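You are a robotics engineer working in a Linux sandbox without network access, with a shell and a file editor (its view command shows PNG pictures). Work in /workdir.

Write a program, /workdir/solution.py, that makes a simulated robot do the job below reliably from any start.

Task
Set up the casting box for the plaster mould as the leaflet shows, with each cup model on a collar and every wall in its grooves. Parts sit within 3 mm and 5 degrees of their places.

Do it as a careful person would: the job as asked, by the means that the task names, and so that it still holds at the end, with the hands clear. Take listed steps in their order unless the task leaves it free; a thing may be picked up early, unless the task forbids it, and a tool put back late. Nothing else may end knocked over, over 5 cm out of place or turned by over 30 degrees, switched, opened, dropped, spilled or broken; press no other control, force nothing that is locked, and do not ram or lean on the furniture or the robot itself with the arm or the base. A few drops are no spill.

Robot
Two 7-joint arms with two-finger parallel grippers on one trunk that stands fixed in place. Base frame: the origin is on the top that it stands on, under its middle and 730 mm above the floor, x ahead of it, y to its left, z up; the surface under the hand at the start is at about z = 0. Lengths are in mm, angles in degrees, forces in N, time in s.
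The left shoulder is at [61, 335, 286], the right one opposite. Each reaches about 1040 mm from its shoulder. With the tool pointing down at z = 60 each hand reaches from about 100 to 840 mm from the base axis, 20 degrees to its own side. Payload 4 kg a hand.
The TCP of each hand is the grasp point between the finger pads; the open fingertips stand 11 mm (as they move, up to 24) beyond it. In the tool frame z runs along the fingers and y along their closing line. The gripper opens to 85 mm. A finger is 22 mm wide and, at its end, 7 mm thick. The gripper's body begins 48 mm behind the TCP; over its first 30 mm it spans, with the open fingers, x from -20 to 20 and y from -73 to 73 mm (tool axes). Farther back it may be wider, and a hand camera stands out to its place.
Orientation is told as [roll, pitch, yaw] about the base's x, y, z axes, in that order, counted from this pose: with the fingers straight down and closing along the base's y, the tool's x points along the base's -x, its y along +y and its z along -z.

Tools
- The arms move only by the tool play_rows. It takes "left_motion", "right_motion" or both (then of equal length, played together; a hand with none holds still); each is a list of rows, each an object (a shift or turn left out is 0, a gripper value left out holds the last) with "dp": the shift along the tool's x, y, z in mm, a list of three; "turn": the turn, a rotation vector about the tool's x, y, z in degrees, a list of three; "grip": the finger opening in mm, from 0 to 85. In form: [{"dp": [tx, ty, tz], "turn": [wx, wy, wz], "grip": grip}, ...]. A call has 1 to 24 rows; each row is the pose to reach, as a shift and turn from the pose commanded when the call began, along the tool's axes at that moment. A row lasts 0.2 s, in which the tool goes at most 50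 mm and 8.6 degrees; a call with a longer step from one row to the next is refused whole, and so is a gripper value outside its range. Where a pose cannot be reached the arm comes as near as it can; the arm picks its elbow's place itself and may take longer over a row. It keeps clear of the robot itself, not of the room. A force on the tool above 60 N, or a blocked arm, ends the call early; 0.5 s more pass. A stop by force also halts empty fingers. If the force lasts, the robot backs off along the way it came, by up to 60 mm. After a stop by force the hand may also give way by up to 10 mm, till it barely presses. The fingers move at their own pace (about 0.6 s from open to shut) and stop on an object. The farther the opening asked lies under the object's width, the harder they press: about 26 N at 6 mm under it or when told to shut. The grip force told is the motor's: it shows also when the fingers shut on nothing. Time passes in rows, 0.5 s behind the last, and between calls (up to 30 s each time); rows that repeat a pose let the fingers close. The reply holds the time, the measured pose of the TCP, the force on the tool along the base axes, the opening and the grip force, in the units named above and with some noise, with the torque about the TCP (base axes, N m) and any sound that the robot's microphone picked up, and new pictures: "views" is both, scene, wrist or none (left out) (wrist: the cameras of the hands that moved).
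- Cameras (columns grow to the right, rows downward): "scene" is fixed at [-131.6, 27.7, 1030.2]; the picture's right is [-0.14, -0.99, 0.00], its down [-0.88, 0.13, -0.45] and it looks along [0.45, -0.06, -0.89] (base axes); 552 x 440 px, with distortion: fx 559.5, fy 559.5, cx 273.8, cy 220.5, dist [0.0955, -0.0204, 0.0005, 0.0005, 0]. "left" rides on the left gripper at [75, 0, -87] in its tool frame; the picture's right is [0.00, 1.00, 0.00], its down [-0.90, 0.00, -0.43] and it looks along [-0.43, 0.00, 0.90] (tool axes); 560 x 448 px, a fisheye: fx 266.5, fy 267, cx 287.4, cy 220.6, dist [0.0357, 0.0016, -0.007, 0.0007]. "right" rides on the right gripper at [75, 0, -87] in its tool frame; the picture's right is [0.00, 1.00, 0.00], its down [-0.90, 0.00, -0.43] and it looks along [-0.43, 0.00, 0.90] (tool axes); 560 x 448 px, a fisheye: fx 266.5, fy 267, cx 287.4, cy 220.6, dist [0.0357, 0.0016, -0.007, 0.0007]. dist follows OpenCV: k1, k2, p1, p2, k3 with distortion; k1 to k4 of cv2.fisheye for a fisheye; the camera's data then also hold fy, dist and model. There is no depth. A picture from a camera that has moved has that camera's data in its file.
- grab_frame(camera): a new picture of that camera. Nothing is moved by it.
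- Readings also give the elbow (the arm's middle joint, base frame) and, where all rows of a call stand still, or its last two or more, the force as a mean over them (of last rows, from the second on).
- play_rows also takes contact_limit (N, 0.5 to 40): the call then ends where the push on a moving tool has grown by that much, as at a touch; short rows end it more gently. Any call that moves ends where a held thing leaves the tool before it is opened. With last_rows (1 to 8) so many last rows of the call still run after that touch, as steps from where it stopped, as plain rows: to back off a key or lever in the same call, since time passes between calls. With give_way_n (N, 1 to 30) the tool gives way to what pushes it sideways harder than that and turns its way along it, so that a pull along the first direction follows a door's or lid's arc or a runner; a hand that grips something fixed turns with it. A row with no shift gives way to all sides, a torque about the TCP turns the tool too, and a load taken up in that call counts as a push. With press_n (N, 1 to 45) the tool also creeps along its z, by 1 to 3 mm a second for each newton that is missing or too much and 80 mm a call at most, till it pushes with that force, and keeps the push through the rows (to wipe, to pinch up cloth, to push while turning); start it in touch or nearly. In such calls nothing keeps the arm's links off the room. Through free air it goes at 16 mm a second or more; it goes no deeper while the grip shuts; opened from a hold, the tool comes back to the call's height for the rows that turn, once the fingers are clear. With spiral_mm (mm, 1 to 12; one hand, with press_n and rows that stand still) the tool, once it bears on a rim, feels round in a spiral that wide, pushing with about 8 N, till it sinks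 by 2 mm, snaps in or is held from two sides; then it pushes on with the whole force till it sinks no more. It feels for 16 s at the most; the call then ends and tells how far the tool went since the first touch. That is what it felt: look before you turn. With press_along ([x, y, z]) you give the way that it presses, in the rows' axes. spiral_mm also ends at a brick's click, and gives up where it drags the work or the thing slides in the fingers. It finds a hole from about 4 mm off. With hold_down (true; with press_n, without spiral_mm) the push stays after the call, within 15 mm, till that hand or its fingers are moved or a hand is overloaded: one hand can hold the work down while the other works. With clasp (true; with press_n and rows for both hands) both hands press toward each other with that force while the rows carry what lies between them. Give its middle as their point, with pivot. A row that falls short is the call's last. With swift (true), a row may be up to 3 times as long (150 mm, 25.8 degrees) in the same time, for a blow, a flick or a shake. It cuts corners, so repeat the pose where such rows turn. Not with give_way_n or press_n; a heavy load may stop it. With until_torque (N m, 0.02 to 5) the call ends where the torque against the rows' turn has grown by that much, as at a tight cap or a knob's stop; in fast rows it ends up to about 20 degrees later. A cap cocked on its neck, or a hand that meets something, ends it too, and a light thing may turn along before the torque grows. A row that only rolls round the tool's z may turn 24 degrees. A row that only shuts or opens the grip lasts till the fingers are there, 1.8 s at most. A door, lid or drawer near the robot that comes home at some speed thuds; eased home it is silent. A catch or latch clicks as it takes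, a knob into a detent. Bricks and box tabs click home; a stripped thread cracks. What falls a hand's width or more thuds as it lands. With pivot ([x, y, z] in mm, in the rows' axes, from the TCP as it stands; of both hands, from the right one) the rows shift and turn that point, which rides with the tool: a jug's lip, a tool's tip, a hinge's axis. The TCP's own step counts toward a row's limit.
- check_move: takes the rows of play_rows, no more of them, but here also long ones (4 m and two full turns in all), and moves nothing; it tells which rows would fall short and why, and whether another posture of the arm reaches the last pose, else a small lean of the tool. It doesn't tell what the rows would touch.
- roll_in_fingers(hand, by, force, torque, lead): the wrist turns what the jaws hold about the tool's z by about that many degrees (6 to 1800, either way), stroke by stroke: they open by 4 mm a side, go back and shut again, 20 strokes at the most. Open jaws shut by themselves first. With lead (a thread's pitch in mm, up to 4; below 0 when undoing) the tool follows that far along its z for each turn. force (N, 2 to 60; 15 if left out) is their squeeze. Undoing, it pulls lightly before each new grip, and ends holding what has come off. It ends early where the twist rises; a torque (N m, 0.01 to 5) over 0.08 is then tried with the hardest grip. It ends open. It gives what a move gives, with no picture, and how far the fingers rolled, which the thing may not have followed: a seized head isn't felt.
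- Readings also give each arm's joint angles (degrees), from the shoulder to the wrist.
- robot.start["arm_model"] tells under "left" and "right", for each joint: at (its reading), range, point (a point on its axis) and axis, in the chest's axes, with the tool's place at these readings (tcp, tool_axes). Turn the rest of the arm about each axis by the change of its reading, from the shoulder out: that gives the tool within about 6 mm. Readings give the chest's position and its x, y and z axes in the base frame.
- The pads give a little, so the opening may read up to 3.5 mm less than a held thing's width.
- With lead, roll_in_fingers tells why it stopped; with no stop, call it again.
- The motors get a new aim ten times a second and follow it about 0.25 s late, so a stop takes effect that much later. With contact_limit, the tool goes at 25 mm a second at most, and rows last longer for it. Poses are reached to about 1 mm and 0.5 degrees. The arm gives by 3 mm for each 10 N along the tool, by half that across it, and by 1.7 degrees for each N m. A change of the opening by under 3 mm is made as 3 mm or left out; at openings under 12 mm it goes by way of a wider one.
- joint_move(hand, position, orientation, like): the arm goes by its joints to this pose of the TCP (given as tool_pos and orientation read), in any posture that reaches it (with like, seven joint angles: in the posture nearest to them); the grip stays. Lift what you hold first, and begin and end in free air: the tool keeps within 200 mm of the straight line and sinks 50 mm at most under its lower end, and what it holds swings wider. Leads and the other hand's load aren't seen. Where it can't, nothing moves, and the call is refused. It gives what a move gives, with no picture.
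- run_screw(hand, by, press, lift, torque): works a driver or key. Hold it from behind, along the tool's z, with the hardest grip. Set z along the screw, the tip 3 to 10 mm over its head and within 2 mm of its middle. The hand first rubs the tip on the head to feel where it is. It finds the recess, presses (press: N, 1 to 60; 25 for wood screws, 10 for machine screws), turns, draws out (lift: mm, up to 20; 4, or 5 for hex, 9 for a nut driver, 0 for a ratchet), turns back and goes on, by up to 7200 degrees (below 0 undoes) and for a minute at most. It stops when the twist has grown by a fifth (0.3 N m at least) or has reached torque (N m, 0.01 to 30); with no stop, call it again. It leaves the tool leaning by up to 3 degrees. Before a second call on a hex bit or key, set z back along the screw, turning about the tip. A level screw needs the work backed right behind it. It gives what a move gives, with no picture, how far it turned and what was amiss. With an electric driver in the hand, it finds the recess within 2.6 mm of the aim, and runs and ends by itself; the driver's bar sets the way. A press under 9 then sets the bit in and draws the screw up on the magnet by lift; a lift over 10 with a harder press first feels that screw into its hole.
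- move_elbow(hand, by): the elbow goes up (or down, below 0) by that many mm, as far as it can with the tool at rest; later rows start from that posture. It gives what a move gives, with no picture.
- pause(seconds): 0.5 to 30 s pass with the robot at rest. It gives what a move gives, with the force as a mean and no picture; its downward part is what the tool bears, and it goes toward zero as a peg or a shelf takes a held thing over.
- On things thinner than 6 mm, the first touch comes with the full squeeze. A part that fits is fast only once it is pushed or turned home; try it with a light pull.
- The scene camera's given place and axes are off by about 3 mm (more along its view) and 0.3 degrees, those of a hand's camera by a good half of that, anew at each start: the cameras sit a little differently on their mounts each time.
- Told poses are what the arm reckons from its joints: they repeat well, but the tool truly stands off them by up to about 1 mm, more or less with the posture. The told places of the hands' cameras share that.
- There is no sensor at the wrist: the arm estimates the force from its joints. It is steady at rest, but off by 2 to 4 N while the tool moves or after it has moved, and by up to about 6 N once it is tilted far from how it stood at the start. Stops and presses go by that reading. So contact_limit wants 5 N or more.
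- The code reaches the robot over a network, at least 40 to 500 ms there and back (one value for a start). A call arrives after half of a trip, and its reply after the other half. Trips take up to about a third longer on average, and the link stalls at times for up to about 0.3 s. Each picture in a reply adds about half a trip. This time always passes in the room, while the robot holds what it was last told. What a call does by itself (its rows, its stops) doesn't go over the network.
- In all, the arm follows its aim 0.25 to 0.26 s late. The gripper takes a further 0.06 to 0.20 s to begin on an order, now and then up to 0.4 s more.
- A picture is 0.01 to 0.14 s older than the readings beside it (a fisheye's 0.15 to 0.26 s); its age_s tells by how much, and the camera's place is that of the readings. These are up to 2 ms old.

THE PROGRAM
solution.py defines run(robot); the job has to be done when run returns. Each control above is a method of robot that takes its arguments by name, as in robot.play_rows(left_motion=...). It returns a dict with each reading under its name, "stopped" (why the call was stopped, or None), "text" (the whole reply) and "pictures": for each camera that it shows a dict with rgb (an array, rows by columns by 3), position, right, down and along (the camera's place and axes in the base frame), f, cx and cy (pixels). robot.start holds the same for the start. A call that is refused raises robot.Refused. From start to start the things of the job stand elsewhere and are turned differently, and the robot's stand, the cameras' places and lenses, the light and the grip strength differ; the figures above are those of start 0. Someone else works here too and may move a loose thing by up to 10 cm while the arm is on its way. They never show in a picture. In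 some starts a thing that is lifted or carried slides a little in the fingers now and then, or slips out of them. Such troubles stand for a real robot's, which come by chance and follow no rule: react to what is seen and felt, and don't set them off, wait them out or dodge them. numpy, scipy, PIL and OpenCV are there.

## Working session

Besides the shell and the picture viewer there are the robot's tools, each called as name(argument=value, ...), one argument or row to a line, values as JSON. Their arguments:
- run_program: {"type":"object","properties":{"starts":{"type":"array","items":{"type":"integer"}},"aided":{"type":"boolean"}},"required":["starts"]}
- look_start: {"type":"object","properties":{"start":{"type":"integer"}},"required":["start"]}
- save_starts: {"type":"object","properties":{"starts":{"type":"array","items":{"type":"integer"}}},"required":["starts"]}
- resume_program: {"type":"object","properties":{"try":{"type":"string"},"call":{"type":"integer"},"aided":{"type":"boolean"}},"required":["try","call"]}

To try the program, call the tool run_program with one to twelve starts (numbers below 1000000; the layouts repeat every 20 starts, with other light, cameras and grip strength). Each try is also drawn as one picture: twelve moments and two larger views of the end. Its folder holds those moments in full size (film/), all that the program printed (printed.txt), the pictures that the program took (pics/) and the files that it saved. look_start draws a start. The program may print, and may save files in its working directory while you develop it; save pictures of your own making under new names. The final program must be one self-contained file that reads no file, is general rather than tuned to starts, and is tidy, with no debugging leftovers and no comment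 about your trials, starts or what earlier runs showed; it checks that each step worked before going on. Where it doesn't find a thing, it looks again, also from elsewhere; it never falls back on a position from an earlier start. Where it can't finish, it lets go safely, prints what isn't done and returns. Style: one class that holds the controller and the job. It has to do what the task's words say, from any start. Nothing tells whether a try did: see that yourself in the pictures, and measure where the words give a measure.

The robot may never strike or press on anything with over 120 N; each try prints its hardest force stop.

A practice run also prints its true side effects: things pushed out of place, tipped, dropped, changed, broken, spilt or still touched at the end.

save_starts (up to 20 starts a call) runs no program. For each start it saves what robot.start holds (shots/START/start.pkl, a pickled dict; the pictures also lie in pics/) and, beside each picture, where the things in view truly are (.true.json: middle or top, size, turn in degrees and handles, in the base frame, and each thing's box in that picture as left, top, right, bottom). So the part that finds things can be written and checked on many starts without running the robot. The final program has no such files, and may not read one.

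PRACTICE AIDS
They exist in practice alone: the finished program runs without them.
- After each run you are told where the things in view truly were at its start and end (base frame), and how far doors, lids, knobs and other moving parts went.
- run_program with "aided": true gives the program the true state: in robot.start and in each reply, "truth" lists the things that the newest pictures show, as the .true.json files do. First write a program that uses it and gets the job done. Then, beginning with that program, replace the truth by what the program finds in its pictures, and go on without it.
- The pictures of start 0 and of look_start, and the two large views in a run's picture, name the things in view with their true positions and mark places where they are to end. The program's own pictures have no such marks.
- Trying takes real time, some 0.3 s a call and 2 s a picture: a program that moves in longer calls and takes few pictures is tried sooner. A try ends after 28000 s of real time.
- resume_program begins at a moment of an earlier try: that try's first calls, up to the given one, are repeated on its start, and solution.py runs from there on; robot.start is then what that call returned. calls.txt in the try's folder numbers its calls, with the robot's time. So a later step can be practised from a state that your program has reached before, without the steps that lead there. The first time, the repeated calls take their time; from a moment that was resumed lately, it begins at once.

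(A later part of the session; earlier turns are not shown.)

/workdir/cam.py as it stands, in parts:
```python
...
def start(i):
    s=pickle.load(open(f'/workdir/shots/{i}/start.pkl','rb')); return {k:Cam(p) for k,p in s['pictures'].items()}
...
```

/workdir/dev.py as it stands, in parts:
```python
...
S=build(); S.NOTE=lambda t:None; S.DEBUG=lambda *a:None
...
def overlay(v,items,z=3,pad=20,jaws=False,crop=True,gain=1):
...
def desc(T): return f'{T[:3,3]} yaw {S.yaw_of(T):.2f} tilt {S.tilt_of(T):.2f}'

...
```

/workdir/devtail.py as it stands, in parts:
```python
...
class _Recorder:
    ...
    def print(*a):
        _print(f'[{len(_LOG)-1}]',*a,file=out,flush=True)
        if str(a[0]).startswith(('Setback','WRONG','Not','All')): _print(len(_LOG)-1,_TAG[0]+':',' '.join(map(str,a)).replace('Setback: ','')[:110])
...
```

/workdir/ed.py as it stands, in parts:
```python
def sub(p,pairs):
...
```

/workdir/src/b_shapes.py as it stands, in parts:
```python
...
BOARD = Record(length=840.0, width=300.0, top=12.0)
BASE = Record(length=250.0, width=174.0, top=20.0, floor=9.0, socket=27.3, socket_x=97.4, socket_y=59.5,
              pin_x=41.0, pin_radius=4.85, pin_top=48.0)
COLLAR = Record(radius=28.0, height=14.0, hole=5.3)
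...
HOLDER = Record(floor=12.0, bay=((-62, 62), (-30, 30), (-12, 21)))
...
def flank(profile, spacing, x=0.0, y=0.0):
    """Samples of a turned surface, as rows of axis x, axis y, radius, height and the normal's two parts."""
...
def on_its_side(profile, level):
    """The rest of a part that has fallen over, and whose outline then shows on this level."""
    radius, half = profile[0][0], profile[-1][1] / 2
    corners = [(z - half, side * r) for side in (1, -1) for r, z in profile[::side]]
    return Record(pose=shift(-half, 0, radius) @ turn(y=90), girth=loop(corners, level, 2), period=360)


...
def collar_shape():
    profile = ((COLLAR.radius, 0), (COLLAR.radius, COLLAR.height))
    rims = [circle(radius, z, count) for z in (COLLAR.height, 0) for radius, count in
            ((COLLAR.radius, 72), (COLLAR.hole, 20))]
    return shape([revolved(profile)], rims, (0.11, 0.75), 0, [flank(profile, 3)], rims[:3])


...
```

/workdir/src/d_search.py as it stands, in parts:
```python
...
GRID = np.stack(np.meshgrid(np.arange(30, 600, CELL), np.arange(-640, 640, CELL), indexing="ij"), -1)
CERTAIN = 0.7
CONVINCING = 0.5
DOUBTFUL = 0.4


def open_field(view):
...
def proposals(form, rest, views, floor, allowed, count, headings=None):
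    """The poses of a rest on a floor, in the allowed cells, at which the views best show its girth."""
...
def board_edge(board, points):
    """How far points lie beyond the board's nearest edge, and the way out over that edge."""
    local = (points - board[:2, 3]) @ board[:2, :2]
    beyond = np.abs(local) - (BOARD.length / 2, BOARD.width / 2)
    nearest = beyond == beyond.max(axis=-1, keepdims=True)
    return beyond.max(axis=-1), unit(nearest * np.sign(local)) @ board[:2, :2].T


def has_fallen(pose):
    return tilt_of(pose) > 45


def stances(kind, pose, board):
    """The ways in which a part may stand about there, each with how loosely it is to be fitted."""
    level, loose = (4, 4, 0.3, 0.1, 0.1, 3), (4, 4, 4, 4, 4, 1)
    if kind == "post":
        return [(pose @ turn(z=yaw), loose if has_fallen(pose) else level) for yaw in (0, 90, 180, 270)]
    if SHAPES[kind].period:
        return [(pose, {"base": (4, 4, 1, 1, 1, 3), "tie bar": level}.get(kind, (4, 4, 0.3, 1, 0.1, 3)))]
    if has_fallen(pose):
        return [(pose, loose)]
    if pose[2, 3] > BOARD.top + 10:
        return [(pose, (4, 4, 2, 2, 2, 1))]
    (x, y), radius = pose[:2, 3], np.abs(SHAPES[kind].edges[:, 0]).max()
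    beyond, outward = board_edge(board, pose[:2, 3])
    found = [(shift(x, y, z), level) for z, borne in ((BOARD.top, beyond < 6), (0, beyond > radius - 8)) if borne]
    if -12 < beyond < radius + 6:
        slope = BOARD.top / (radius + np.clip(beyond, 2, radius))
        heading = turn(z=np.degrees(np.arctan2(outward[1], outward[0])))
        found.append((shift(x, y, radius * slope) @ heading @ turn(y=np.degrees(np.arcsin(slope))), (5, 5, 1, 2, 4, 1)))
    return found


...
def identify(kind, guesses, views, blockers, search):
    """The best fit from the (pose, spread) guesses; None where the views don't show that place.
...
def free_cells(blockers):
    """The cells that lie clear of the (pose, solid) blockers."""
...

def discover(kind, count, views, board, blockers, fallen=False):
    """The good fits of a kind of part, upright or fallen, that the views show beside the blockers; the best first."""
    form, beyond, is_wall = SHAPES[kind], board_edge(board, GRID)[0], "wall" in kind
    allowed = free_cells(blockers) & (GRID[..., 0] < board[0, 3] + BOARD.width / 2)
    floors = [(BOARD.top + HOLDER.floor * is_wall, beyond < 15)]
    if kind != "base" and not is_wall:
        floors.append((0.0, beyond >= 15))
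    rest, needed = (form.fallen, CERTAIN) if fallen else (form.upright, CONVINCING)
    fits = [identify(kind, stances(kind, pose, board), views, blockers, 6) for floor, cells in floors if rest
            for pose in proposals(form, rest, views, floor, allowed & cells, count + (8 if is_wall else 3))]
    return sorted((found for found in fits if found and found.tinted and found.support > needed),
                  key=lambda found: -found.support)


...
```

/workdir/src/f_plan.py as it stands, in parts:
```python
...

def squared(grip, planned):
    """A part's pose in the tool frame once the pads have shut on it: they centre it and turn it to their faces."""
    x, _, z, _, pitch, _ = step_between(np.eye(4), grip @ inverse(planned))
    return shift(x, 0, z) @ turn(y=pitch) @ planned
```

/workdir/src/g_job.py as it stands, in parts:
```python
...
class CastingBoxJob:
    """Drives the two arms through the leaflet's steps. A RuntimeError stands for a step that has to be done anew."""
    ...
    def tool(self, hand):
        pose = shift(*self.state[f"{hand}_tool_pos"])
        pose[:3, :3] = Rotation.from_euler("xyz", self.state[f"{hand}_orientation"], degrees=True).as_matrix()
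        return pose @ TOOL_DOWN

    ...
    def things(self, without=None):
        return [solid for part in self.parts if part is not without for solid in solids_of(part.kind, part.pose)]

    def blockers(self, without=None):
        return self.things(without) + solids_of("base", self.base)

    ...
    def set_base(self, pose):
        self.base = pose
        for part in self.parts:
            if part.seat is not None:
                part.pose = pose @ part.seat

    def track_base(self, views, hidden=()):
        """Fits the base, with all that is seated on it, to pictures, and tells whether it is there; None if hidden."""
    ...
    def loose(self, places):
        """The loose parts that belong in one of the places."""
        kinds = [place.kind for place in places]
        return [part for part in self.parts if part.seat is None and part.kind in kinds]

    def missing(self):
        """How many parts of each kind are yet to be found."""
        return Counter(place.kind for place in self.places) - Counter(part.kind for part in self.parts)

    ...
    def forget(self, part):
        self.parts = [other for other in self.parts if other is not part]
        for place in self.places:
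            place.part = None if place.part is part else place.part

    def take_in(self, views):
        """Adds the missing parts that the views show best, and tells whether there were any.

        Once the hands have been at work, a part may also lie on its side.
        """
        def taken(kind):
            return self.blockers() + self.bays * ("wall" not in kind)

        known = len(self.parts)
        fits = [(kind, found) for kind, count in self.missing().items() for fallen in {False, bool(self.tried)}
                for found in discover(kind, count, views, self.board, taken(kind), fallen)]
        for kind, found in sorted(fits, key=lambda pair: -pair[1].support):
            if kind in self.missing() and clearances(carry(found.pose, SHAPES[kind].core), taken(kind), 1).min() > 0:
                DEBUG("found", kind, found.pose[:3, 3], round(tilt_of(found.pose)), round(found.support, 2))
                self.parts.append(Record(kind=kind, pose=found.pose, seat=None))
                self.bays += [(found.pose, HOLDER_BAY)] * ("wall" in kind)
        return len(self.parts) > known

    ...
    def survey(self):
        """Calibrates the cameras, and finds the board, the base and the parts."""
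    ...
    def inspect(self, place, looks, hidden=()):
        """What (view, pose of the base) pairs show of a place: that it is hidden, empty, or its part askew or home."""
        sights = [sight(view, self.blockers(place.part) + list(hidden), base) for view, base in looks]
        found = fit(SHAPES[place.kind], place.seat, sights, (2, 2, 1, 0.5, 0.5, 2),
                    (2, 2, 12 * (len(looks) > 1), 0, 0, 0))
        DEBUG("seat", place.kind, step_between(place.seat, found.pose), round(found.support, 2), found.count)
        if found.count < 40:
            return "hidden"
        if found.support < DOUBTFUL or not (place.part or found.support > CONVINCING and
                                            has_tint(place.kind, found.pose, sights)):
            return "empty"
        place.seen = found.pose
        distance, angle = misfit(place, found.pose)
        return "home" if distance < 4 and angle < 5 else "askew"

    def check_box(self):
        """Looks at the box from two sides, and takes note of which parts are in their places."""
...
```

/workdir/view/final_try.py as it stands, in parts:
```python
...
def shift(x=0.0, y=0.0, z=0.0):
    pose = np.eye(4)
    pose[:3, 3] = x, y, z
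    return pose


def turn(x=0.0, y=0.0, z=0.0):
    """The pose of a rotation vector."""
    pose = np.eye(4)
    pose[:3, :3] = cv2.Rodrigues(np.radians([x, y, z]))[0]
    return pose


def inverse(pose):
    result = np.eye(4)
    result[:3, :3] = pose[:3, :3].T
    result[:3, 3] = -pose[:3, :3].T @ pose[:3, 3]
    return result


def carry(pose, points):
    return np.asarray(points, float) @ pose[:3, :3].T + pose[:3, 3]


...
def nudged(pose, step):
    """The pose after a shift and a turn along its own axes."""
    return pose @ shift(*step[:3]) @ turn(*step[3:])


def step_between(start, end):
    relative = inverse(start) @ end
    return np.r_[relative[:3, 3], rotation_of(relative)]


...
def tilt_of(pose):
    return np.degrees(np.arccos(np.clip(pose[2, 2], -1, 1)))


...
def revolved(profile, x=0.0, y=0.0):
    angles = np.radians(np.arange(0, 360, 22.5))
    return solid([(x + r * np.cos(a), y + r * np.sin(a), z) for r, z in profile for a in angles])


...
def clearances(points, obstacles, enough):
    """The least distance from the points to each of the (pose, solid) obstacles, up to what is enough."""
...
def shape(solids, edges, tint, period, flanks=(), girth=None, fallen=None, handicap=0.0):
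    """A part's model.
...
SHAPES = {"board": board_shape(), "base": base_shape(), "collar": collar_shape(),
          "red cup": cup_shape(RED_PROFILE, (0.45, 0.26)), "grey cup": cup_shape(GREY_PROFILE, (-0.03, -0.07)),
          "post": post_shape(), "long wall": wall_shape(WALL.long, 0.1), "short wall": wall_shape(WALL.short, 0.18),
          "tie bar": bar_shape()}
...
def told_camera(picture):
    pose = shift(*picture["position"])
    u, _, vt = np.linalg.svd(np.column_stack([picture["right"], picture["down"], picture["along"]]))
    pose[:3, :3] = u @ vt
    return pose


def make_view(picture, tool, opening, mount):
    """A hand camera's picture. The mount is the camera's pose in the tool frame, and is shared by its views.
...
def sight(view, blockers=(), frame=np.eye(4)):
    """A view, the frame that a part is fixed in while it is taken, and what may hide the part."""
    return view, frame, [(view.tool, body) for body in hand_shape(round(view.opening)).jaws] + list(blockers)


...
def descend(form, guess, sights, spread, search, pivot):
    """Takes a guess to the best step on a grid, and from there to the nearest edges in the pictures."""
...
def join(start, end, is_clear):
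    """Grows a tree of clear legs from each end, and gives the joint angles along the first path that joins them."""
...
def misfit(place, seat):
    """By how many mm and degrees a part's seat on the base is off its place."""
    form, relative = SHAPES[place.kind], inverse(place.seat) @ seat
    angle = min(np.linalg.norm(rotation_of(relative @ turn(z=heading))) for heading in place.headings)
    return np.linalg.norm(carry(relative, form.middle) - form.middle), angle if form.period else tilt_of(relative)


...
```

```bash
cd /workdir && cat > off.py <<'EOF'
"""Offline rebuild of a final-build try from its pics."""
from dev import *
import json,types
def load(d,start):
    st=pickle.load(open(f'shots/{start}/start.pkl','rb'))
    R=types.SimpleNamespace(start=st,Refused=Exception)
    J=S.CastingBoxJob(R); told={h:m.copy() for h,m in J.mounts.items()}; V={}
    for f in sorted(glob.glob(f'runs/{d}/pics/*_*.json')):
        n,h=f.split('/')[-1][:-5].split('_')
        if h=='scene': continue
        p=json.load(open(f)); p['rgb']=cv2.imread(f[:-4]+'png')[...,::-1].copy()
        v=S.make_view(p,S.told_camera(p)@S.inverse(told[h]),85,J.mounts[h]); v.rgb=p['rgb']; v.hand=h; v.n=int(n)
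        if int(n): V[int(n)]=v
    order=iter(V.values())
    J.glance=lambda hand:next(order); J.look_from=lambda *a:next(order); J.search=lambda s:None
    J.survey()
    return J,V
def seat_all(J,steps):
    for step in J.steps[:steps]:
        for place in step:
            part=J.loose([place])[0]; part.seat=place.seat; part.pose=J.base@place.seat; place.part=part
EOF
cat > t41.py <<'EOF'
from off import *
J,V=load('038_start304',304); print(desc(J.base),len(J.parts)); seat_all(J,6)
S.DEBUG=print
ims=[]
for a,b in ((401,403),(410,413),(437,440)):
    it=iter((V[a],V[b])); J.look_at=lambda *x:next(it)
    parts=list(J.parts); pl=[p.part for p in J.places]
    J.check_box(); J.parts=parts
    for p,q in zip(J.places,pl): p.part=q
    print()
for n in (401,403):
    ims.append(overlay(V[n],[(p.kind,J.base@p.seat,J.blockers(p.part)) for p in J.places if p.kind=='post'],z=3,pad=30))
h=max(i.shape[0] for i in ims); cv2.imwrite('view/a.png',np.hstack([np.pad(i,((0,h-i.shape[0]),(0,0),(0,0))) for i in ims])[...,::-1])
EOF
python t41.py 2>&1 | grep -v -E "wall|collar|cup" 
```

```text
[277.57  19.29  11.17] yaw -34.34 tilt 0.12 14
base [ 0.57  0.11  0.22  0.35 -0.07  0.09] 0.77 1310
base [-0.12 -0.11 -0.04 -0.64 -0.28 -0.06] 0.77 1307
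seat post [-0.95 -0.73 -0.32 -0.26  0.3  -0.24] 0.77 109
seat post [ 0.25  0.17 -0.45  0.09 -0.12  0.45] 0.66 108
seat post [-0.21 -0.56 -0.18 -0.19  0.07 -0.  ] 0.72 108
seat post [-0.07 -0.47 -0.12 -0.07  0.11  0.69] 0.82 112
seat tie bar [ 0.34 -0.19 -1.13 -0.68 -0.33  0.01] 0.77 251
seat tie bar [-0.03  0.14 -1.05 -0.36  0.1   0.14] 0.87 256

base [ 0.2   0.2  -0.02  0.63  0.24  0.05] 0.77 1309
base [-0.31 -0.26  0.07 -0.64 -0.25 -0.07] 0.76 1308
seat post [-0.71 -0.7  -0.31 -0.23  0.16 -0.19] 0.76 108
seat post [-0.84  0.48 -0.24  0.24  0.55  0.28] 0.67 109
seat post [-0.61 -0.64 -0.13 -0.2   0.29  0.26] 0.7 108
seat post [-0.2  -0.45  0.04 -0.07  0.18  0.58] 0.8 113
seat tie bar [ 0.36 -0.23 -1.24 -0.66 -0.34 -0.  ] 0.77 249
seat tie bar [-0.07  0.14 -1.05 -0.39  0.06  0.13] 0.87 256

base [ 0.26  0.24 -0.25  0.61  0.26  0.05] 0.77 1309
base [-0.15 -0.13  0.07 -0.63 -0.29 -0.04] 0.76 1309
seat post [-0.72 -0.74 -0.36 -0.23  0.18 -0.18] 0.77 108
seat post [-0.56  0.32 -0.22  0.14  0.37  0.3 ] 0.66 109
seat post [-0.22 -0.72 -0.14 -0.27  0.08  0.18] 0.7 108
seat post [-0.11 -0.53 -0.1  -0.12  0.13  0.7 ] 0.84 112
seat tie bar [ 0.37 -0.18 -1.2  -0.7  -0.33  0.02] 0.77 249
seat tie bar [-0.08  0.13 -1.05 -0.37  0.07  0.15] 0.87 255
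```

View /workdir/view/a.png

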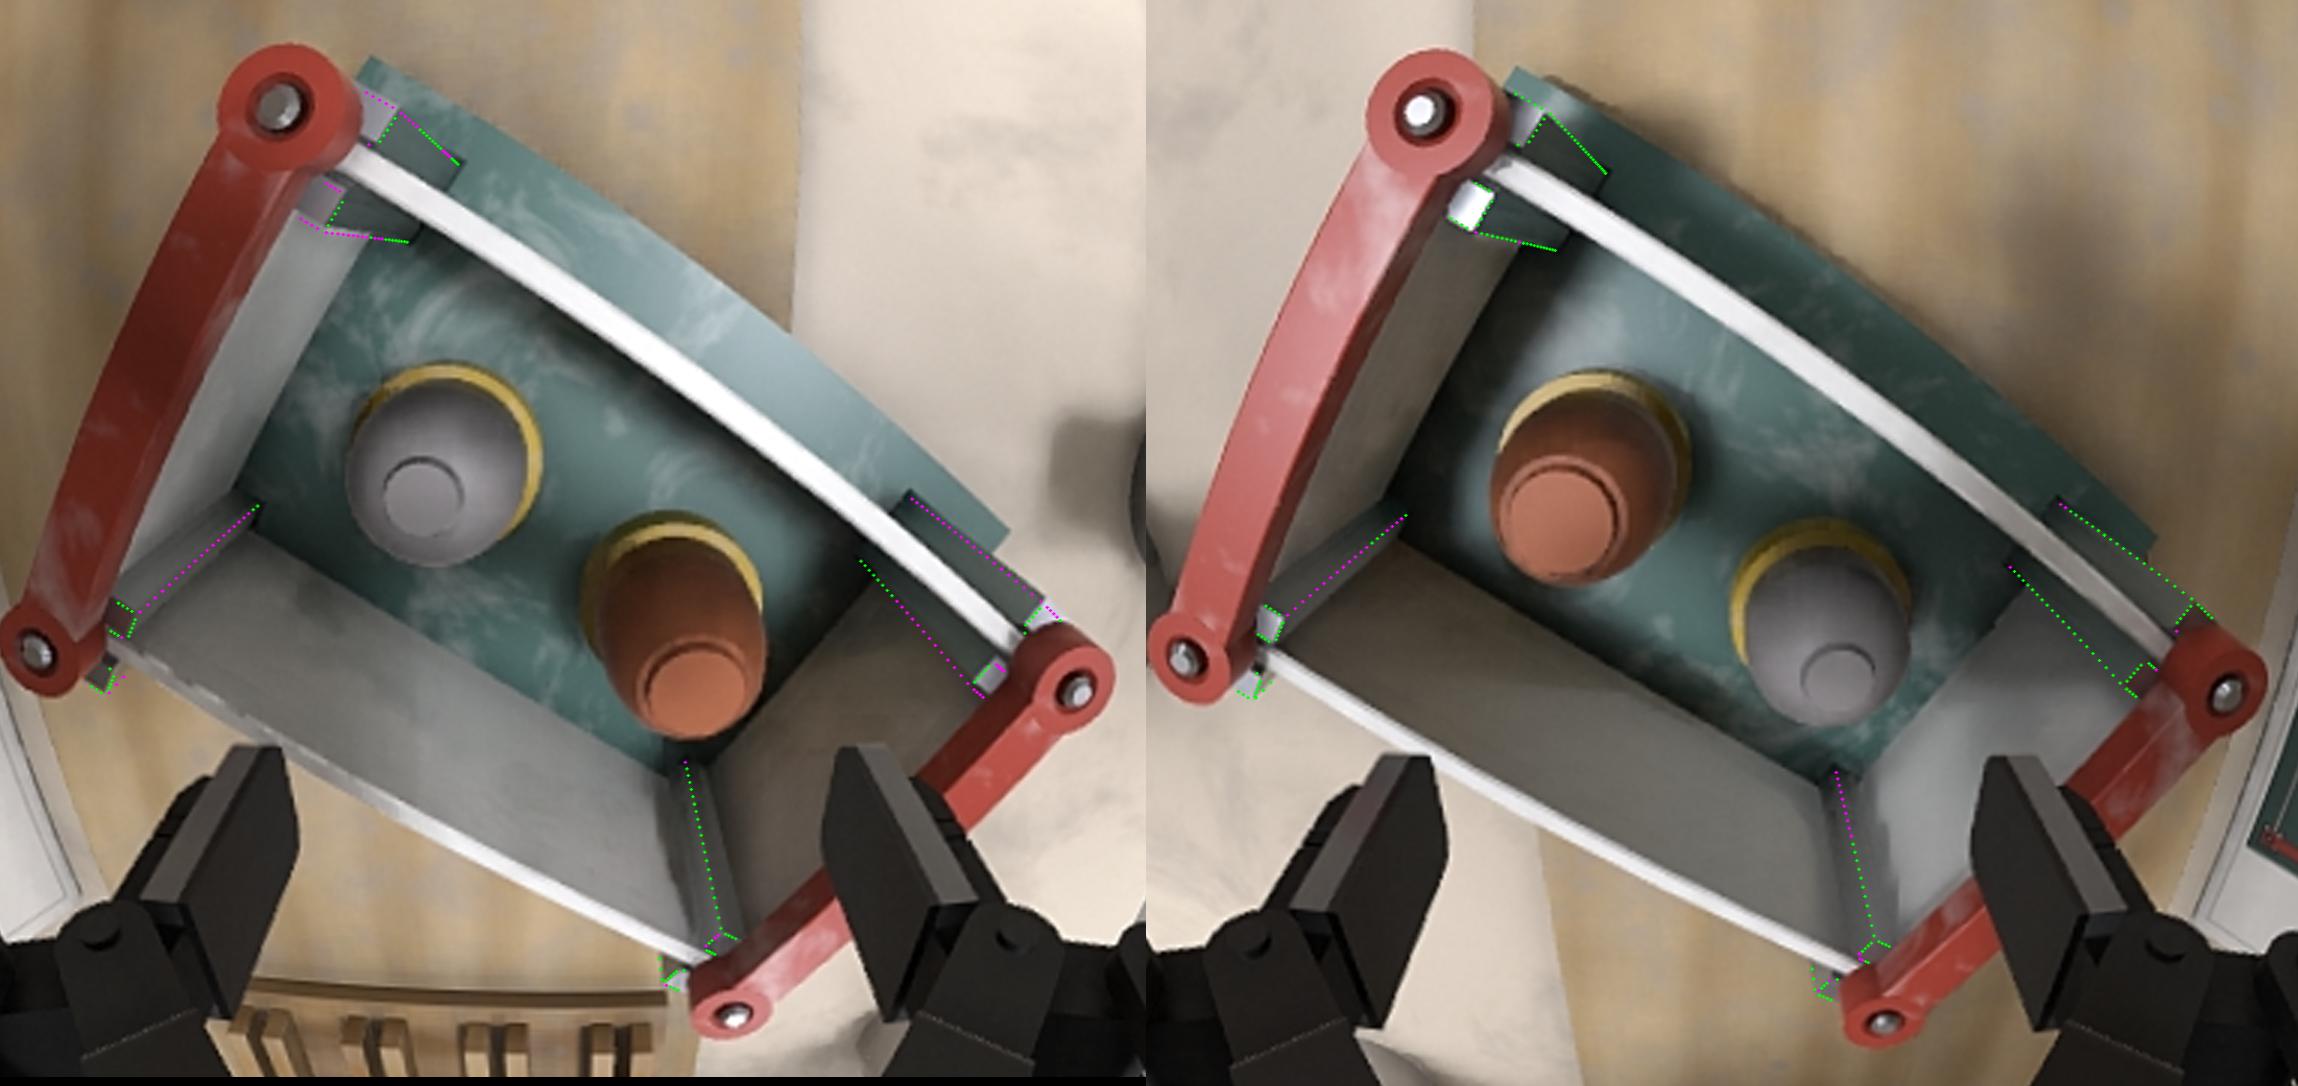

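```bash
cd /workdir && cat > t42.py <<'EOF'
from off import *
J,V=load('038_start304',304); seat_all(J,6)
rng=np.random.default_rng(0); b0=J.base.copy()
for trial in range(14):
    J.set_base(S.nudged(b0,rng.normal(size=6)*(0.6,0.6,0.4,0.15,0.15,0.15)))
    looks=[]
    for n in (401,403): J.track_base([V[n]]); looks.append((V[n],J.base))
    out=[]
    for p in J.places:
        if p.kind!='post': continue
        sights=[S.sight(v,J.blockers(p.part),b) for v,b in looks]
        near,far=(S.descend(S.SHAPES['post'],p.seat,sights,(2,2,1,.5,.5,2),w*np.array((2,2,12,0,0,0.)),np.eye(4)) for w in (0,1))
        out.append(f'{near.support:.2f}/{far.support:.2f} z{S.step_between(p.seat,far.pose)[2]:5.1f} d{S.misfit(p,far.pose)[0]:4.1f}')
    print(' | '.join(out))
EOF
python t42.py
```

```text
0.77/0.77 z  0.2 d 1.5 | 0.66/0.66 z -0.4 d 0.5 | 0.72/0.70 z  0.3 d 1.7 | 0.82/0.82 z -0.2 d 0.4
0.77/0.76 z  0.1 d 1.5 | 0.66/0.66 z -0.4 d 0.5 | 0.72/0.70 z  0.3 d 1.7 | 0.82/0.82 z -0.1 d 0.4
0.77/0.76 z  0.1 d 1.5 | 0.66/0.66 z -0.4 d 0.5 | 0.72/0.70 z  0.3 d 1.7 | 0.82/0.82 z -0.2 d 0.4
0.77/0.76 z  0.1 d 1.5 | 0.66/0.66 z -0.4 d 0.5 | 0.72/0.70 z  0.3 d 1.7 | 0.82/0.82 z -0.2 d 0.4
0.77/0.76 z  0.1 d 1.5 | 0.66/0.66 z -0.4 d 0.5 | 0.72/0.70 z  0.3 d 1.7 | 0.82/0.82 z -0.2 d 0.4
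0.77/0.77 z  0.2 d 1.5 | 0.66/0.66 z -0.4 d 0.5 | 0.72/0.70 z  0.3 d 1.7 | 0.82/0.82 z -0.2 d 0.4
0.77/0.77 z  0.2 d 1.5 | 0.66/0.66 z -0.4 d 0.5 | 0.72/0.70 z  0.3 d 1.7 | 0.82/0.82 z -0.2 d 0.4
0.77/0.77 z  0.2 d 1.5 | 0.66/0.66 z -0.4 d 0.5 | 0.72/0.70 z  0.3 d 1.7 | 0.82/0.82 z -0.2 d 0.4
0.77/0.77 z  0.2 d 1.5 | 0.66/0.66 z -0.5 d 0.5 | 0.72/0.70 z  0.3 d 1.7 | 0.82/0.82 z -0.1 d 0.4
0.77/0.77 z  0.2 d 1.5 | 0.66/0.66 z -0.4 d 0.5 | 0.72/0.70 z  0.3 d 1.7 | 0.82/0.82 z -0.2 d 0.4
0.77/0.77 z  0.1 d 1.5 | 0.66/0.66 z -0.4 d 0.5 | 0.72/0.70 z  0.3 d 1.7 | 0.82/0.82 z -0.2 d 0.4
0.77/0.76 z  0.1 d 1.5 | 0.66/0.66 z -0.4 d 0.5 | 0.72/0.70 z  0.3 d 1.7 | 0.82/0.82 z -0.2 d 0.4
0.77/0.76 z  0.1 d 1.5 | 0.66/0.66 z -0.4 d 0.5 | 0.72/0.70 z  0.3 d 1.7 | 0.82/0.82 z -0.2 d 0.4
0.77/0.77 z  0.2 d 1.5 | 0.66/0.66 z -0.4 d 0.5 | 0.72/0.70 z  0.3 d 1.7 | 0.82/0.82 z -0.2 d 0.4
```

```bash
cd /workdir && cat > t42.py <<'EOF'
from off import *
J,V=load('038_start304',304); seat_all(J,6)
rng=np.random.default_rng(0); b0=J.base.copy(); m0=J.mounts['right'].copy()
for trial in range(30):
    J.mounts['right'][:]=S.nudged(m0,rng.normal(size=6)*(0.2,0.2,0.2,0.04,0.04,0.04))
    for p in J.places:
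        if p.posts: p.part.seat=S.nudged(p.seat,rng.normal(size=6)*(0.7,0.7,0,0,0,0.4))
    J.set_base(S.nudged(b0,rng.normal(size=6)*(0.6,0.6,0.4,0.15,0.15,0.15)))
    looks=[]
    for n in (401,403): J.track_base([V[n]]); looks.append((V[n],J.base))
    out=[]
    for p in J.places:
        if p.kind!='post': continue
        sights=[S.sight(v,J.blockers(p.part),b) for v,b in looks]
        near,far=(S.descend(S.SHAPES['post'],p.seat,sights,(2,2,1,.5,.5,2),w*np.array((2,2,12,0,0,0.)),np.eye(4)) for w in (0,1))
        out.append(f'{near.support:.2f}/{far.support:.2f} z{S.step_between(p.seat,far.pose)[2]:5.1f} d{S.misfit(p,far.pose)[0]:4.1f} a{S.misfit(p,far.pose)[1]:4.1f}')
    print(' | '.join(out))
EOF
python t42.py; python - <<'EOF'
import json,glob,numpy as np
for f in sorted(glob.glob('/workdir/runs/038_start304/pics/*_*.json'))[-26:]:
    j=json.load(open(f)); print(f[-14:],np.round(j['position']),np.round(j['along'],2))
EOF
tail -52 runs/038_start304/calls.txt | tr '\n' ';'
```

```text
0.76/0.75 z  0.8 d 2.2 a 4.9 | 0.62/0.62 z  0.2 d 0.7 a 0.8 | 0.73/0.72 z -0.2 d 0.4 a 0.3 | 0.78/0.78 z  0.1 d 0.4 a 1.4
0.75/0.75 z  0.2 d 1.8 a 5.4 | 0.66/0.66 z -0.4 d 1.3 a 0.6 | 0.71/0.71 z  0.0 d 0.6 a 0.6 | 0.74/0.74 z  0.2 d 1.0 a 1.9
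0.76/0.76 z -0.3 d 1.1 a 5.2 | 0.67/0.67 z  0.0 d 0.5 a 0.5 | 0.73/0.70 z  0.3 d 1.8 a 5.7 | 0.83/0.83 z -0.1 d 1.3 a 0.6
0.77/0.77 z -0.3 d 0.6 a 0.4 | 0.67/0.67 z -0.7 d 0.8 a 0.3 | 0.71/0.70 z  0.3 d 1.7 a 5.8 | 0.82/0.83 z -0.2 d 0.3 a 0.6
0.76/0.77 z -0.1 d 0.5 a 0.5 | 0.66/0.66 z -0.8 d 0.9 a 0.6 | 0.72/0.70 z  0.2 d 1.8 a 5.7 | 0.82/0.82 z -0.2 d 0.3 a 0.7
0.75/0.75 z  0.0 d 0.5 a 0.5 | 0.61/0.61 z -0.2 d 0.5 a 0.6 | 0.70/0.70 z  0.4 d 0.6 a 0.4 | 0.78/0.78 z -0.7 d 0.8 a 0.4
0.78/0.77 z -0.2 d 0.7 a 0.5 | 0.65/0.65 z -0.4 d 0.5 a 0.5 | 0.72/0.71 z  0.3 d 1.8 a 5.6 | 0.83/0.83 z -0.3 d 0.6 a 0.5
0.76/0.76 z  0.2 d 1.2 a 5.2 | 0.64/0.63 z  0.6 d 0.7 a 0.9 | 0.73/0.71 z -0.3 d 0.7 a 0.2 | 0.80/0.80 z  0.3 d 0.9 a 1.3
0.77/0.77 z  0.1 d 1.2 a 5.8 | 0.64/0.64 z -0.1 d 0.6 a 0.8 | 0.73/0.69 z  0.7 d 1.9 a 4.2 | 0.71/0.71 z  1.3 d 1.7 a 1.9
0.78/0.77 z -0.2 d 0.9 a 0.3 | 0.66/0.66 z -0.7 d 0.8 a 0.3 | 0.73/0.70 z -0.0 d 1.6 a 5.5 | 0.83/0.83 z -0.2 d 0.7 a 0.4
0.78/0.78 z -0.5 d 1.2 a 0.6 | 0.65/0.65 z -0.1 d 0.7 a 0.8 | 0.72/0.68 z  0.1 d 0.9 a 1.5 | 0.74/0.71 z  1.3 d 1.7 a 1.9
0.76/0.74 z  0.2 d 1.5 a 5.3 | 0.67/0.67 z -0.1 d 0.4 a 0.5 | 0.71/0.70 z  0.2 d 1.6 a 5.8 | 0.82/0.82 z -0.2 d 0.6 a 0.6
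0.78/0.78 z -0.1 d 0.6 a 0.5 | 0.66/0.67 z -0.8 d 0.8 a 0.4 | 0.72/0.70 z  0.2 d 1.7 a 5.7 | 0.83/0.83 z -0.3 d 0.4 a 0.4
0.75/0.75 z  0.5 d 1.7 a 4.9 | 0.66/0.66 z  0.0 d 0.2 a 0.6 | 0.71/0.69 z  0.4 d 1.6 a 4.1 | 0.78/0.78 z  0.4 d 0.9 a 1.6
0.77/0.77 z -0.2 d 0.8 a 0.6 | 0.63/0.63 z -0.1 d 0.4 a 1.0 | 0.73/0.67 z  0.4 d 1.5 a 3.4 | 0.81/0.81 z  0.2 d 0.4 a 0.8
0.76/0.76 z  0.7 d 1.4 a 3.5 | 0.63/0.62 z  1.4 d 1.8 a 1.1 | 0.72/0.72 z -0.1 d 0.3 a 0.2 | 0.73/0.73 z  0.0 d 1.3 a 1.8
0.77/0.76 z  0.2 d 0.9 a 0.4 | 0.66/0.66 z -0.6 d 0.7 a 0.4 | 0.72/0.70 z  0.7 d 2.0 a 5.8 | 0.78/0.78 z -0.0 d 0.4 a 0.5
0.78/0.75 z  0.1 d 1.4 a 5.4 | 0.66/0.66 z -0.4 d 0.8 a 0.5 | 0.71/0.70 z  0.6 d 2.1 a 5.9 | 0.83/0.83 z -0.1 d 0.8 a 0.7
0.76/0.78 z -0.4 d 1.2 a 0.4 | 0.66/0.66 z  0.2 d 0.5 a 0.7 | 0.72/0.69 z  0.0 d 0.8 a 1.5 | 0.79/0.79 z  0.8 d 1.1 a 1.4
0.78/0.78 z -0.2 d 0.6 a 0.5 | 0.66/0.66 z -0.7 d 0.8 a 0.4 | 0.71/0.70 z  0.5 d 2.0 a 5.8 | 0.80/0.80 z -0.4 d 0.5 a 0.5
0.75/0.75 z  0.1 d 1.2 a 6.4 | 0.63/0.63 z  0.3 d 0.6 a 1.0 | 0.70/0.68 z  0.8 d 1.7 a 4.6 | 0.70/0.69 z  1.6 d 1.8 a 1.9
0.77/0.77 z -0.1 d 1.0 a 0.3 | 0.65/0.65 z -1.0 d 1.0 a 0.2 | 0.71/0.69 z  0.9 d 2.2 a 5.4 | 0.77/0.77 z -0.5 d 0.5 a 0.4
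0.78/0.75 z  0.2 d 1.5 a 4.8 | 0.68/0.68 z -0.4 d 0.9 a 0.3 | 0.72/0.69 z  1.1 d 2.2 a 5.0 | 0.80/0.80 z -0.0 d 0.9 a 0.5
0.78/0.78 z -0.3 d 0.7 a 0.5 | 0.66/0.66 z -0.6 d 0.6 a 0.2 | 0.72/0.71 z  0.2 d 1.7 a 5.6 | 0.81/0.81 z -0.3 d 0.4 a 0.9
0.77/0.77 z -0.1 d 0.5 a 0.6 | 0.66/0.66 z -0.7 d 0.7 a 0.4 | 0.71/0.70 z  0.4 d 1.9 a 5.5 | 0.82/0.82 z -0.3 d 0.3 a 0.6
0.77/0.76 z  0.4 d 0.4 a 0.9 | 0.61/0.61 z  0.1 d 0.8 a 0.9 | 0.71/0.70 z  1.1 d 2.4 a 4.9 | 0.78/0.78 z -0.3 d 0.4 a 1.0
0.77/0.77 z -0.1 d 0.5 a 0.5 | 0.66/0.66 z -0.7 d 0.8 a 0.4 | 0.72/0.70 z  0.2 d 1.7 a 5.8 | 0.82/0.80 z -0.3 d 0.4 a 0.6
0.78/0.77 z  0.3 d 1.3 a 5.7 | 0.66/0.66 z -0.3 d 0.5 a 0.3 | 0.71/0.68 z  0.4 d 1.7 a 5.7 | 0.83/0.83 z -0.1 d 0.5 a 0.5
0.77/0.77 z  0.1 d 0.3 a 0.5 | 0.68/0.68 z -1.0 d 1.0 a 0.1 | 0.72/0.70 z  0.2 d 1.5 a 5.1 | 0.82/0.82 z -0.3 d 0.4 a 0.6
0.77/0.76 z -0.1 d 1.4 a 5.4 | 0.67/0.67 z -0.4 d 0.5 a 0.3 | 0.73/0.71 z  0.1 d 1.5 a 5.8 | 0.82/0.82 z -0.0 d 0.8 a 0.3
/375_left.json [402.  27. 289.] [-0.25 -0.36 -0.9 ]
381_right.json [ 475. -218.  263.] [ 0.06  0.43 -0.9 ]
382_right.json [ 475. -217.  185.] [ 0.06  0.43 -0.9 ]
384_right.json [ 475. -218.  125.] [ 0.05  0.43 -0.9 ]
389_right.json [ 475. -218.  266.] [ 0.06  0.43 -0.9 ]
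392_right.json [239. 139. 266.] [-0.25 -0.36 -0.9 ]
393_right.json [239. 139. 263.] [-0.25 -0.36 -0.9 ]
399_right.json [239. 140. 291.] [-0.24 -0.36 -0.9 ]
401_right.json [278. -57. 267.] [ 0.    0.43 -0.9 ]
403_right.json [278.  94. 267.] [ 0.   -0.43 -0.9 ]
406_right.json [278. -56. 266.] [ 0.    0.43 -0.9 ]
408_right.json [278.  94. 267.] [-0.   -0.43 -0.9 ]
410_right.json [278. -56. 266.] [ 0.    0.43 -0.9 ]
413_right.json [277.  94. 267.] [ 0.   -0.43 -0.9 ]
415_right.json [278. -56. 266.] [ 0.    0.43 -0.9 ]
417_right.json [278.  94. 267.] [-0.   -0.43 -0.9 ]
419_right.json [277. -56. 266.] [ 0.    0.43 -0.9 ]
422_right.json [278.  94. 267.] [ 0.   -0.43 -0.9 ]
424_right.json [278. -57. 267.] [ 0.    0.43 -0.9 ]
426_right.json [277.  94. 266.] [ 0.   -0.43 -0.9 ]
428_right.json [278. -56. 266.] [-0.    0.43 -0.9 ]
431_right.json [278.  94. 267.] [ 0.   -0.43 -0.9 ]
433_right.json [278. -56. 266.] [-0.    0.43 -0.9 ]
435_right.json [278.  94. 266.] [ 0.   -0.43 -0.9 ]
437_right.json [278. -56. 266.] [ 0.    0.43 -0.9 ]
440_right.json [278.  94. 267.] [ 0.   -0.43 -0.9 ]
340 864.0 s play_rows;341 865.5 s play_rows;342 867.0 s play_rows;343 868.0 s play_rows;344 874.9 s joint_move;345 875.0 s check_move;346 876.1 s play_rows;347 877.7 s play_rows;348 879.5 s play_rows;349 880.8 s play_rows;350 884.1 s play_rows;351 885.1 s play_rows;352 886.8 s play_rows;353 888.5 s play_rows;354 896.4 s joint_move;355 897.5 s play_rows;356 907.7 s joint_move;357 908.8 s play_rows;358 926.4 s joint_move;359 927.5 s play_rows;360 937.7 s joint_move;361 938.7 s play_rows;362 955.4 s joint_move;363 956.4 s play_rows;364 966.5 s joint_move;365 967.5 s play_rows;366 983.3 s joint_move;367 984.4 s play_rows;368 994.4 s joint_move;369 995.5 s play_rows;370 1012.2 s joint_move;371 1013.3 s play_rows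;372 1023.4 s joint_move;373 1024.5 s play_rows;374 1041.0 s joint_move;375 1042.0 s play_rows;376 1052.1 s joint_move;377 1053.2 s play_rows;378 1069.8 s joint_move;379 1070.9 s play_rows;380 1081.0 s joint_move;381 1082.1 s play_rows;382 1098.8 s joint_move;383 1099.8 s play_rows;384 1109.9 s joint_move;385 1111.0 s play_rows;386 1127.5 s joint_move;387 1128.5 s play_rows;388 1138.5 s joint_move;389 1139.6 s play_rows;390 1147.0 s joint_move;391 1150.1 s joint_move;
```

```bash
cd /workdir && cat ed.py && python - <<'EOF'
from ed import sub
sub('b_shapes.py',[
('''    return shape([revolved(profile)], rims, (0.11, 0.75), 0, [flank(profile, 3)], rims[:3])''',
 '''    return shape([revolved(profile)], rims, (0.11, 0.75), 0, [flank(profile, 3)], rims[:3],
                 on_its_side(profile, COLLAR.radius))'''),
])
sub('d_search.py',[
('''DOUBTFUL = 0.4
''','''DOUBTFUL = 0.4
LOOSELY = (4, 4, 4, 4, 4, 3)
'''),
('''    level, loose = (4, 4, 0.3, 0.1, 0.1, 3), (4, 4, 4, 4, 4, 1)
    if kind == "post":
        return [(pose @ turn(z=yaw), loose if has_fallen(pose) else level) for yaw in (0, 90, 180, 270)]
    if SHAPES[kind].period:
        return [(pose, {"base": (4, 4, 1, 1, 1, 3), "tie bar": level}.get(kind, (4, 4, 0.3, 1, 0.1, 3)))]
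    if has_fallen(pose):
        return [(pose, loose)]
    if pose[2, 3] > BOARD.top + 10:
        return [(pose, (4, 4, 2, 2, 2, 1))]
''','''    level, is_round = (4, 4, 0.3, 0.1, 0.1, 3), not SHAPES[kind].period
    if kind == "base" or "wall" in kind:
        return [(pose, (4, 4, 1, 1, 1, 3) if kind == "base" else (4, 4, 0.3, 1, 0.1, 3))]
    is_stray = pose[2, 3] > BOARD.top + 3 or tilt_of(pose) > (25 if is_round else 2)
    if is_stray or not is_round:
        yaws = (0, 90, 180, 270) if kind == "post" else (0,)
        return [(pose @ turn(z=yaw), LOOSELY if is_stray else level) for yaw in yaws]
'''),
('''def discover(kind, count, views, board, blockers, fallen=False):
    """The good fits of a kind of part, upright or fallen, that the views show beside the blockers; the best first."""
    form, beyond, is_wall = SHAPES[kind], board_edge(board, GRID)[0], "wall" in kind
    allowed = free_cells(blockers) & (GRID[..., 0] < board[0, 3] + BOARD.width / 2)
    floors = [(BOARD.top + HOLDER.floor * is_wall, beyond < 15)]
    if kind != "base" and not is_wall:
        floors.append((0.0, beyond >= 15))
    rest, needed = (form.fallen, CERTAIN) if fallen else (form.upright, CONVINCING)
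    fits = [identify(kind, stances(kind, pose, board), views, blockers, 6) for floor, cells in floors if rest
            for pose in proposals(form, rest, views, floor, allowed & cells, count + (8 if is_wall else 3))]
    return sorted((found for found in fits if found and found.tinted and found.support > needed),
                  key=lambda found: -found.support)
''','''def ranked(fits, needed):
    """The fits that have the right tint and the support that is needed; the best first."""
    return sorted((found for found in fits if found and found.tinted and found.support > needed),
                  key=lambda found: -found.support)


def discover(kind, count, views, board, blockers):
    """The good fits of a kind of part that the views show standing upright beside the blockers."""
    form, beyond, is_wall = SHAPES[kind], board_edge(board, GRID)[0], "wall" in kind
    allowed = free_cells(blockers) & (GRID[..., 0] < board[0, 3] + BOARD.width / 2)
    floors = [(BOARD.top + HOLDER.floor * is_wall, beyond < 15)]
    if kind != "base" and not is_wall:
        floors.append((0.0, beyond >= 15))
    poses = [pose for floor, cells in floors
             for pose in proposals(form, form.upright, views, floor, allowed & cells, count + (8 if is_wall else 3))]
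    return ranked((identify(kind, stances(kind, pose, board), views, blockers, 6) for pose in poses), CONVINCING)


def tipped(form, pose):
    """The pose and its neighbours, tipped every way about the part's middle, each to be fitted loosely."""
    middle = shift(*carry(pose, form.middle))
    return [(middle @ turn(x, y) @ inverse(middle) @ pose, LOOSELY) for x, y in product((0, -15, 15), repeat=2)]


def discover_stray(kind, views, board, blockers, allowed):
    """The good fits of a part that may have fallen over, and may lie on the base or lean against something."""
    form = SHAPES[kind]
    rests, floors = filter(None, (form.upright, form.fallen)), np.linspace(0, BOARD.top + BASE.top, 4)
    fits = [identify(kind, [(pose, LOOSELY)], views, blockers, 6) for rest, floor in product(rests, floors)
            for pose in proposals(form, rest, views, floor, allowed, 2)]
    for keep in (4, 2):
        fits = [identify(kind, tipped(form, found.pose), views, blockers, 4) for found in ranked(fits, 0)[:keep]]
    return ranked((identify(kind, stances(kind, found.pose, board), views, blockers, 4) for found in ranked(fits, 0)),
                  STRAY_NEEDED)
STRAY_NEEDED=0.0
'''),
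])
sub('f_plan.py',[]) 
EOF
grep -n "def misfit" -A6 src/*.py
cat > t43.py <<'EOF'
from off import *
import time
def show(J,kind,vs,name):
    t=time.time(); fits=S.discover_stray(kind,vs,J.board,J.blockers(),S.free_cells(J.things()+J.bays)); t=time.time()-t
    for f in fits: print(name,'stray',S.carry(f.pose,S.SHAPES[kind].middle),round(S.tilt_of(f.pose)),round(f.support,2),f.count,round(t,1),'s')
    for f in S.discover(kind,1,vs,J.board,J.blockers()+J.bays): print(name,'plain',S.carry(f.pose,S.SHAPES[kind].middle),round(S.tilt_of(f.pose)),round(f.support,2),f.count)
J,V=load('038_start301',301)
cs=J.loose(J.steps[0]); J.forget(cs[1]); p=min(J.steps[0],key=lambda p:(J.base@p.seat)[0,3]); cs[0].seat=p.seat; cs[0].pose=J.base@p.seat; p.part=cs[0]
show(J,'collar',[V[83],V[86]],'301'); show(J,'collar',[V[n] for n in (83,86,89,91,98,104)],'301')
J,V=load('038_start302',302)
cs=sorted(J.loose(J.steps[0]),key=lambda p:-p.pose[1,3]); J.forget(cs[0])
for n in (51,57,60,64,65,67,74,76): print(n,V[n].tool[:3,3])
show(J,'collar',[V[57],V[60]],'302'); show(J,'collar',[V[74],V[76]],'302')
EOF
python t43.py
```

```text
def sub(p,pairs):
    p='/workdir/src/'+p; s=open(p).read()
    for a,b in pairs:
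        if isinstance(a,tuple):
            i=s.index(a[0]); j=s.index(a[1],i) if a[1] else len(s); s=s[:i]+b+s[j:]
        else:
            assert a in s,a
            s=s.replace(a,b)
    open(p,'w').write(s)
src/f_plan.py:74:def misfit(place, seat):
src/f_plan.py-75-    """By how many mm and degrees a part's seat on the base is off its place."""
src/f_plan.py-76-    form, relative = SHAPES[place.kind], inverse(place.seat) @ seat
src/f_plan.py-77-    angle = min(np.linalg.norm(rotation_of(relative @ turn(z=heading))) for heading in place.headings)
src/f_plan.py-78-    return np.linalg.norm(carry(relative, form.middle) - form.middle), angle if form.period else tilt_of(relative)
src/f_plan.py-79-
src/f_plan.py-80-Traceback (most recent call last):
  File "/workdir/t43.py", line 7, in <module>
    J,V=load('038_start301',301)
        ~~~~^^^^^^^^^^^^^^^^^^^^
  File "/workdir/off.py", line 16, in load
    J.survey()
    ~~~~~~~~^^
  File "sol", line 1292, in survey
  File "sol", line 1271, in update
  File "sol", line 1250, in take_in
TypeError: discover() takes 5 positional arguments but 6 were given
```

```bash
cd /workdir && python - <<'EOF'
from ed import sub
sub('g_job.py',[
(('''        Once the hands have been at work, a part may also lie on its side.''','''            if kind in self.missing() and clearances(carry(found'''),
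'''        Once the hands have been at work, a part may also have strayed; a plain stand wins if it fits nearly as well.
        """
        def taken(kind):
            return self.blockers() + self.bays * ("wall" not in kind)

        known, fits, free = len(self.parts), [], free_cells(self.things() + self.bays)
        for kind, count in self.missing().items():
            fits += [(found.support, kind, found) for found in discover(kind, count, views, self.board, taken(kind))]
            if self.tried and "wall" not in kind:
                fits += [(found.support - 0.05, kind, found)
                         for found in discover_stray(kind, views, self.board, taken(kind), free)]
        for _, kind, found in sorted(fits, key=lambda entry: -entry[0]):
'''),
])
sub('f_plan.py',[
(('def misfit(place, seat):','def squared'),
'''def is_home(place, seat):
    """Whether a part's seat on the base is its place. Sockets, grooves and pins leave it no room to turn there."""
    relative, middle = inverse(place.seat) @ seat, SHAPES[place.kind].middle
    return np.linalg.norm(carry(relative, middle) - middle) < 4 and tilt_of(relative) < 5


'''),
])
sub('g_job.py',[
('''        distance, angle = misfit(place, found.pose)
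        return "home" if distance < 4 and angle < 5 else "askew"
''','''        return "home" if is_home(place, found.pose) else "askew"
'''),
])
EOF
python t43.py
```

```text
301 stray [296.31 -73.23  38.52] 3 0.93 217 9.1 s
301 stray [296.3  -73.23  38.53] 2 0.92 220 9.1 s
301 stray [296.36 -73.19  38.48] 3 0.94 396 19.5 s
301 stray [296.36 -73.19  38.51] 3 0.93 408 19.5 s
51 [ 258.34 -130.77  175.01]
57 [288.92 -66.15 180.12]
60 [287.01 -65.96 180.03]
64 [280.49 -83.66 167.82]
65 [280.42 -84.4   94.86]
67 [281.35 -82.79  34.85]
74 [283.02 -82.57 180.13]
76 [281.08 -82.44 179.39]
302 stray [282.14 -83.24  27.87] 23 0.82 247 7.4 s
302 stray [282.14 -83.24  27.87] 23 0.82 247 7.4 s
302 plain [281.56 -83.07  19.04] 0 0.59 218
302 stray [282.1  -83.1   27.57] 23 0.87 226 8.3 s
302 stray [282.11 -83.1   27.57] 24 0.87 226 8.3 s
302 plain [281.73 -82.58  19.15] 0 0.57 219
```

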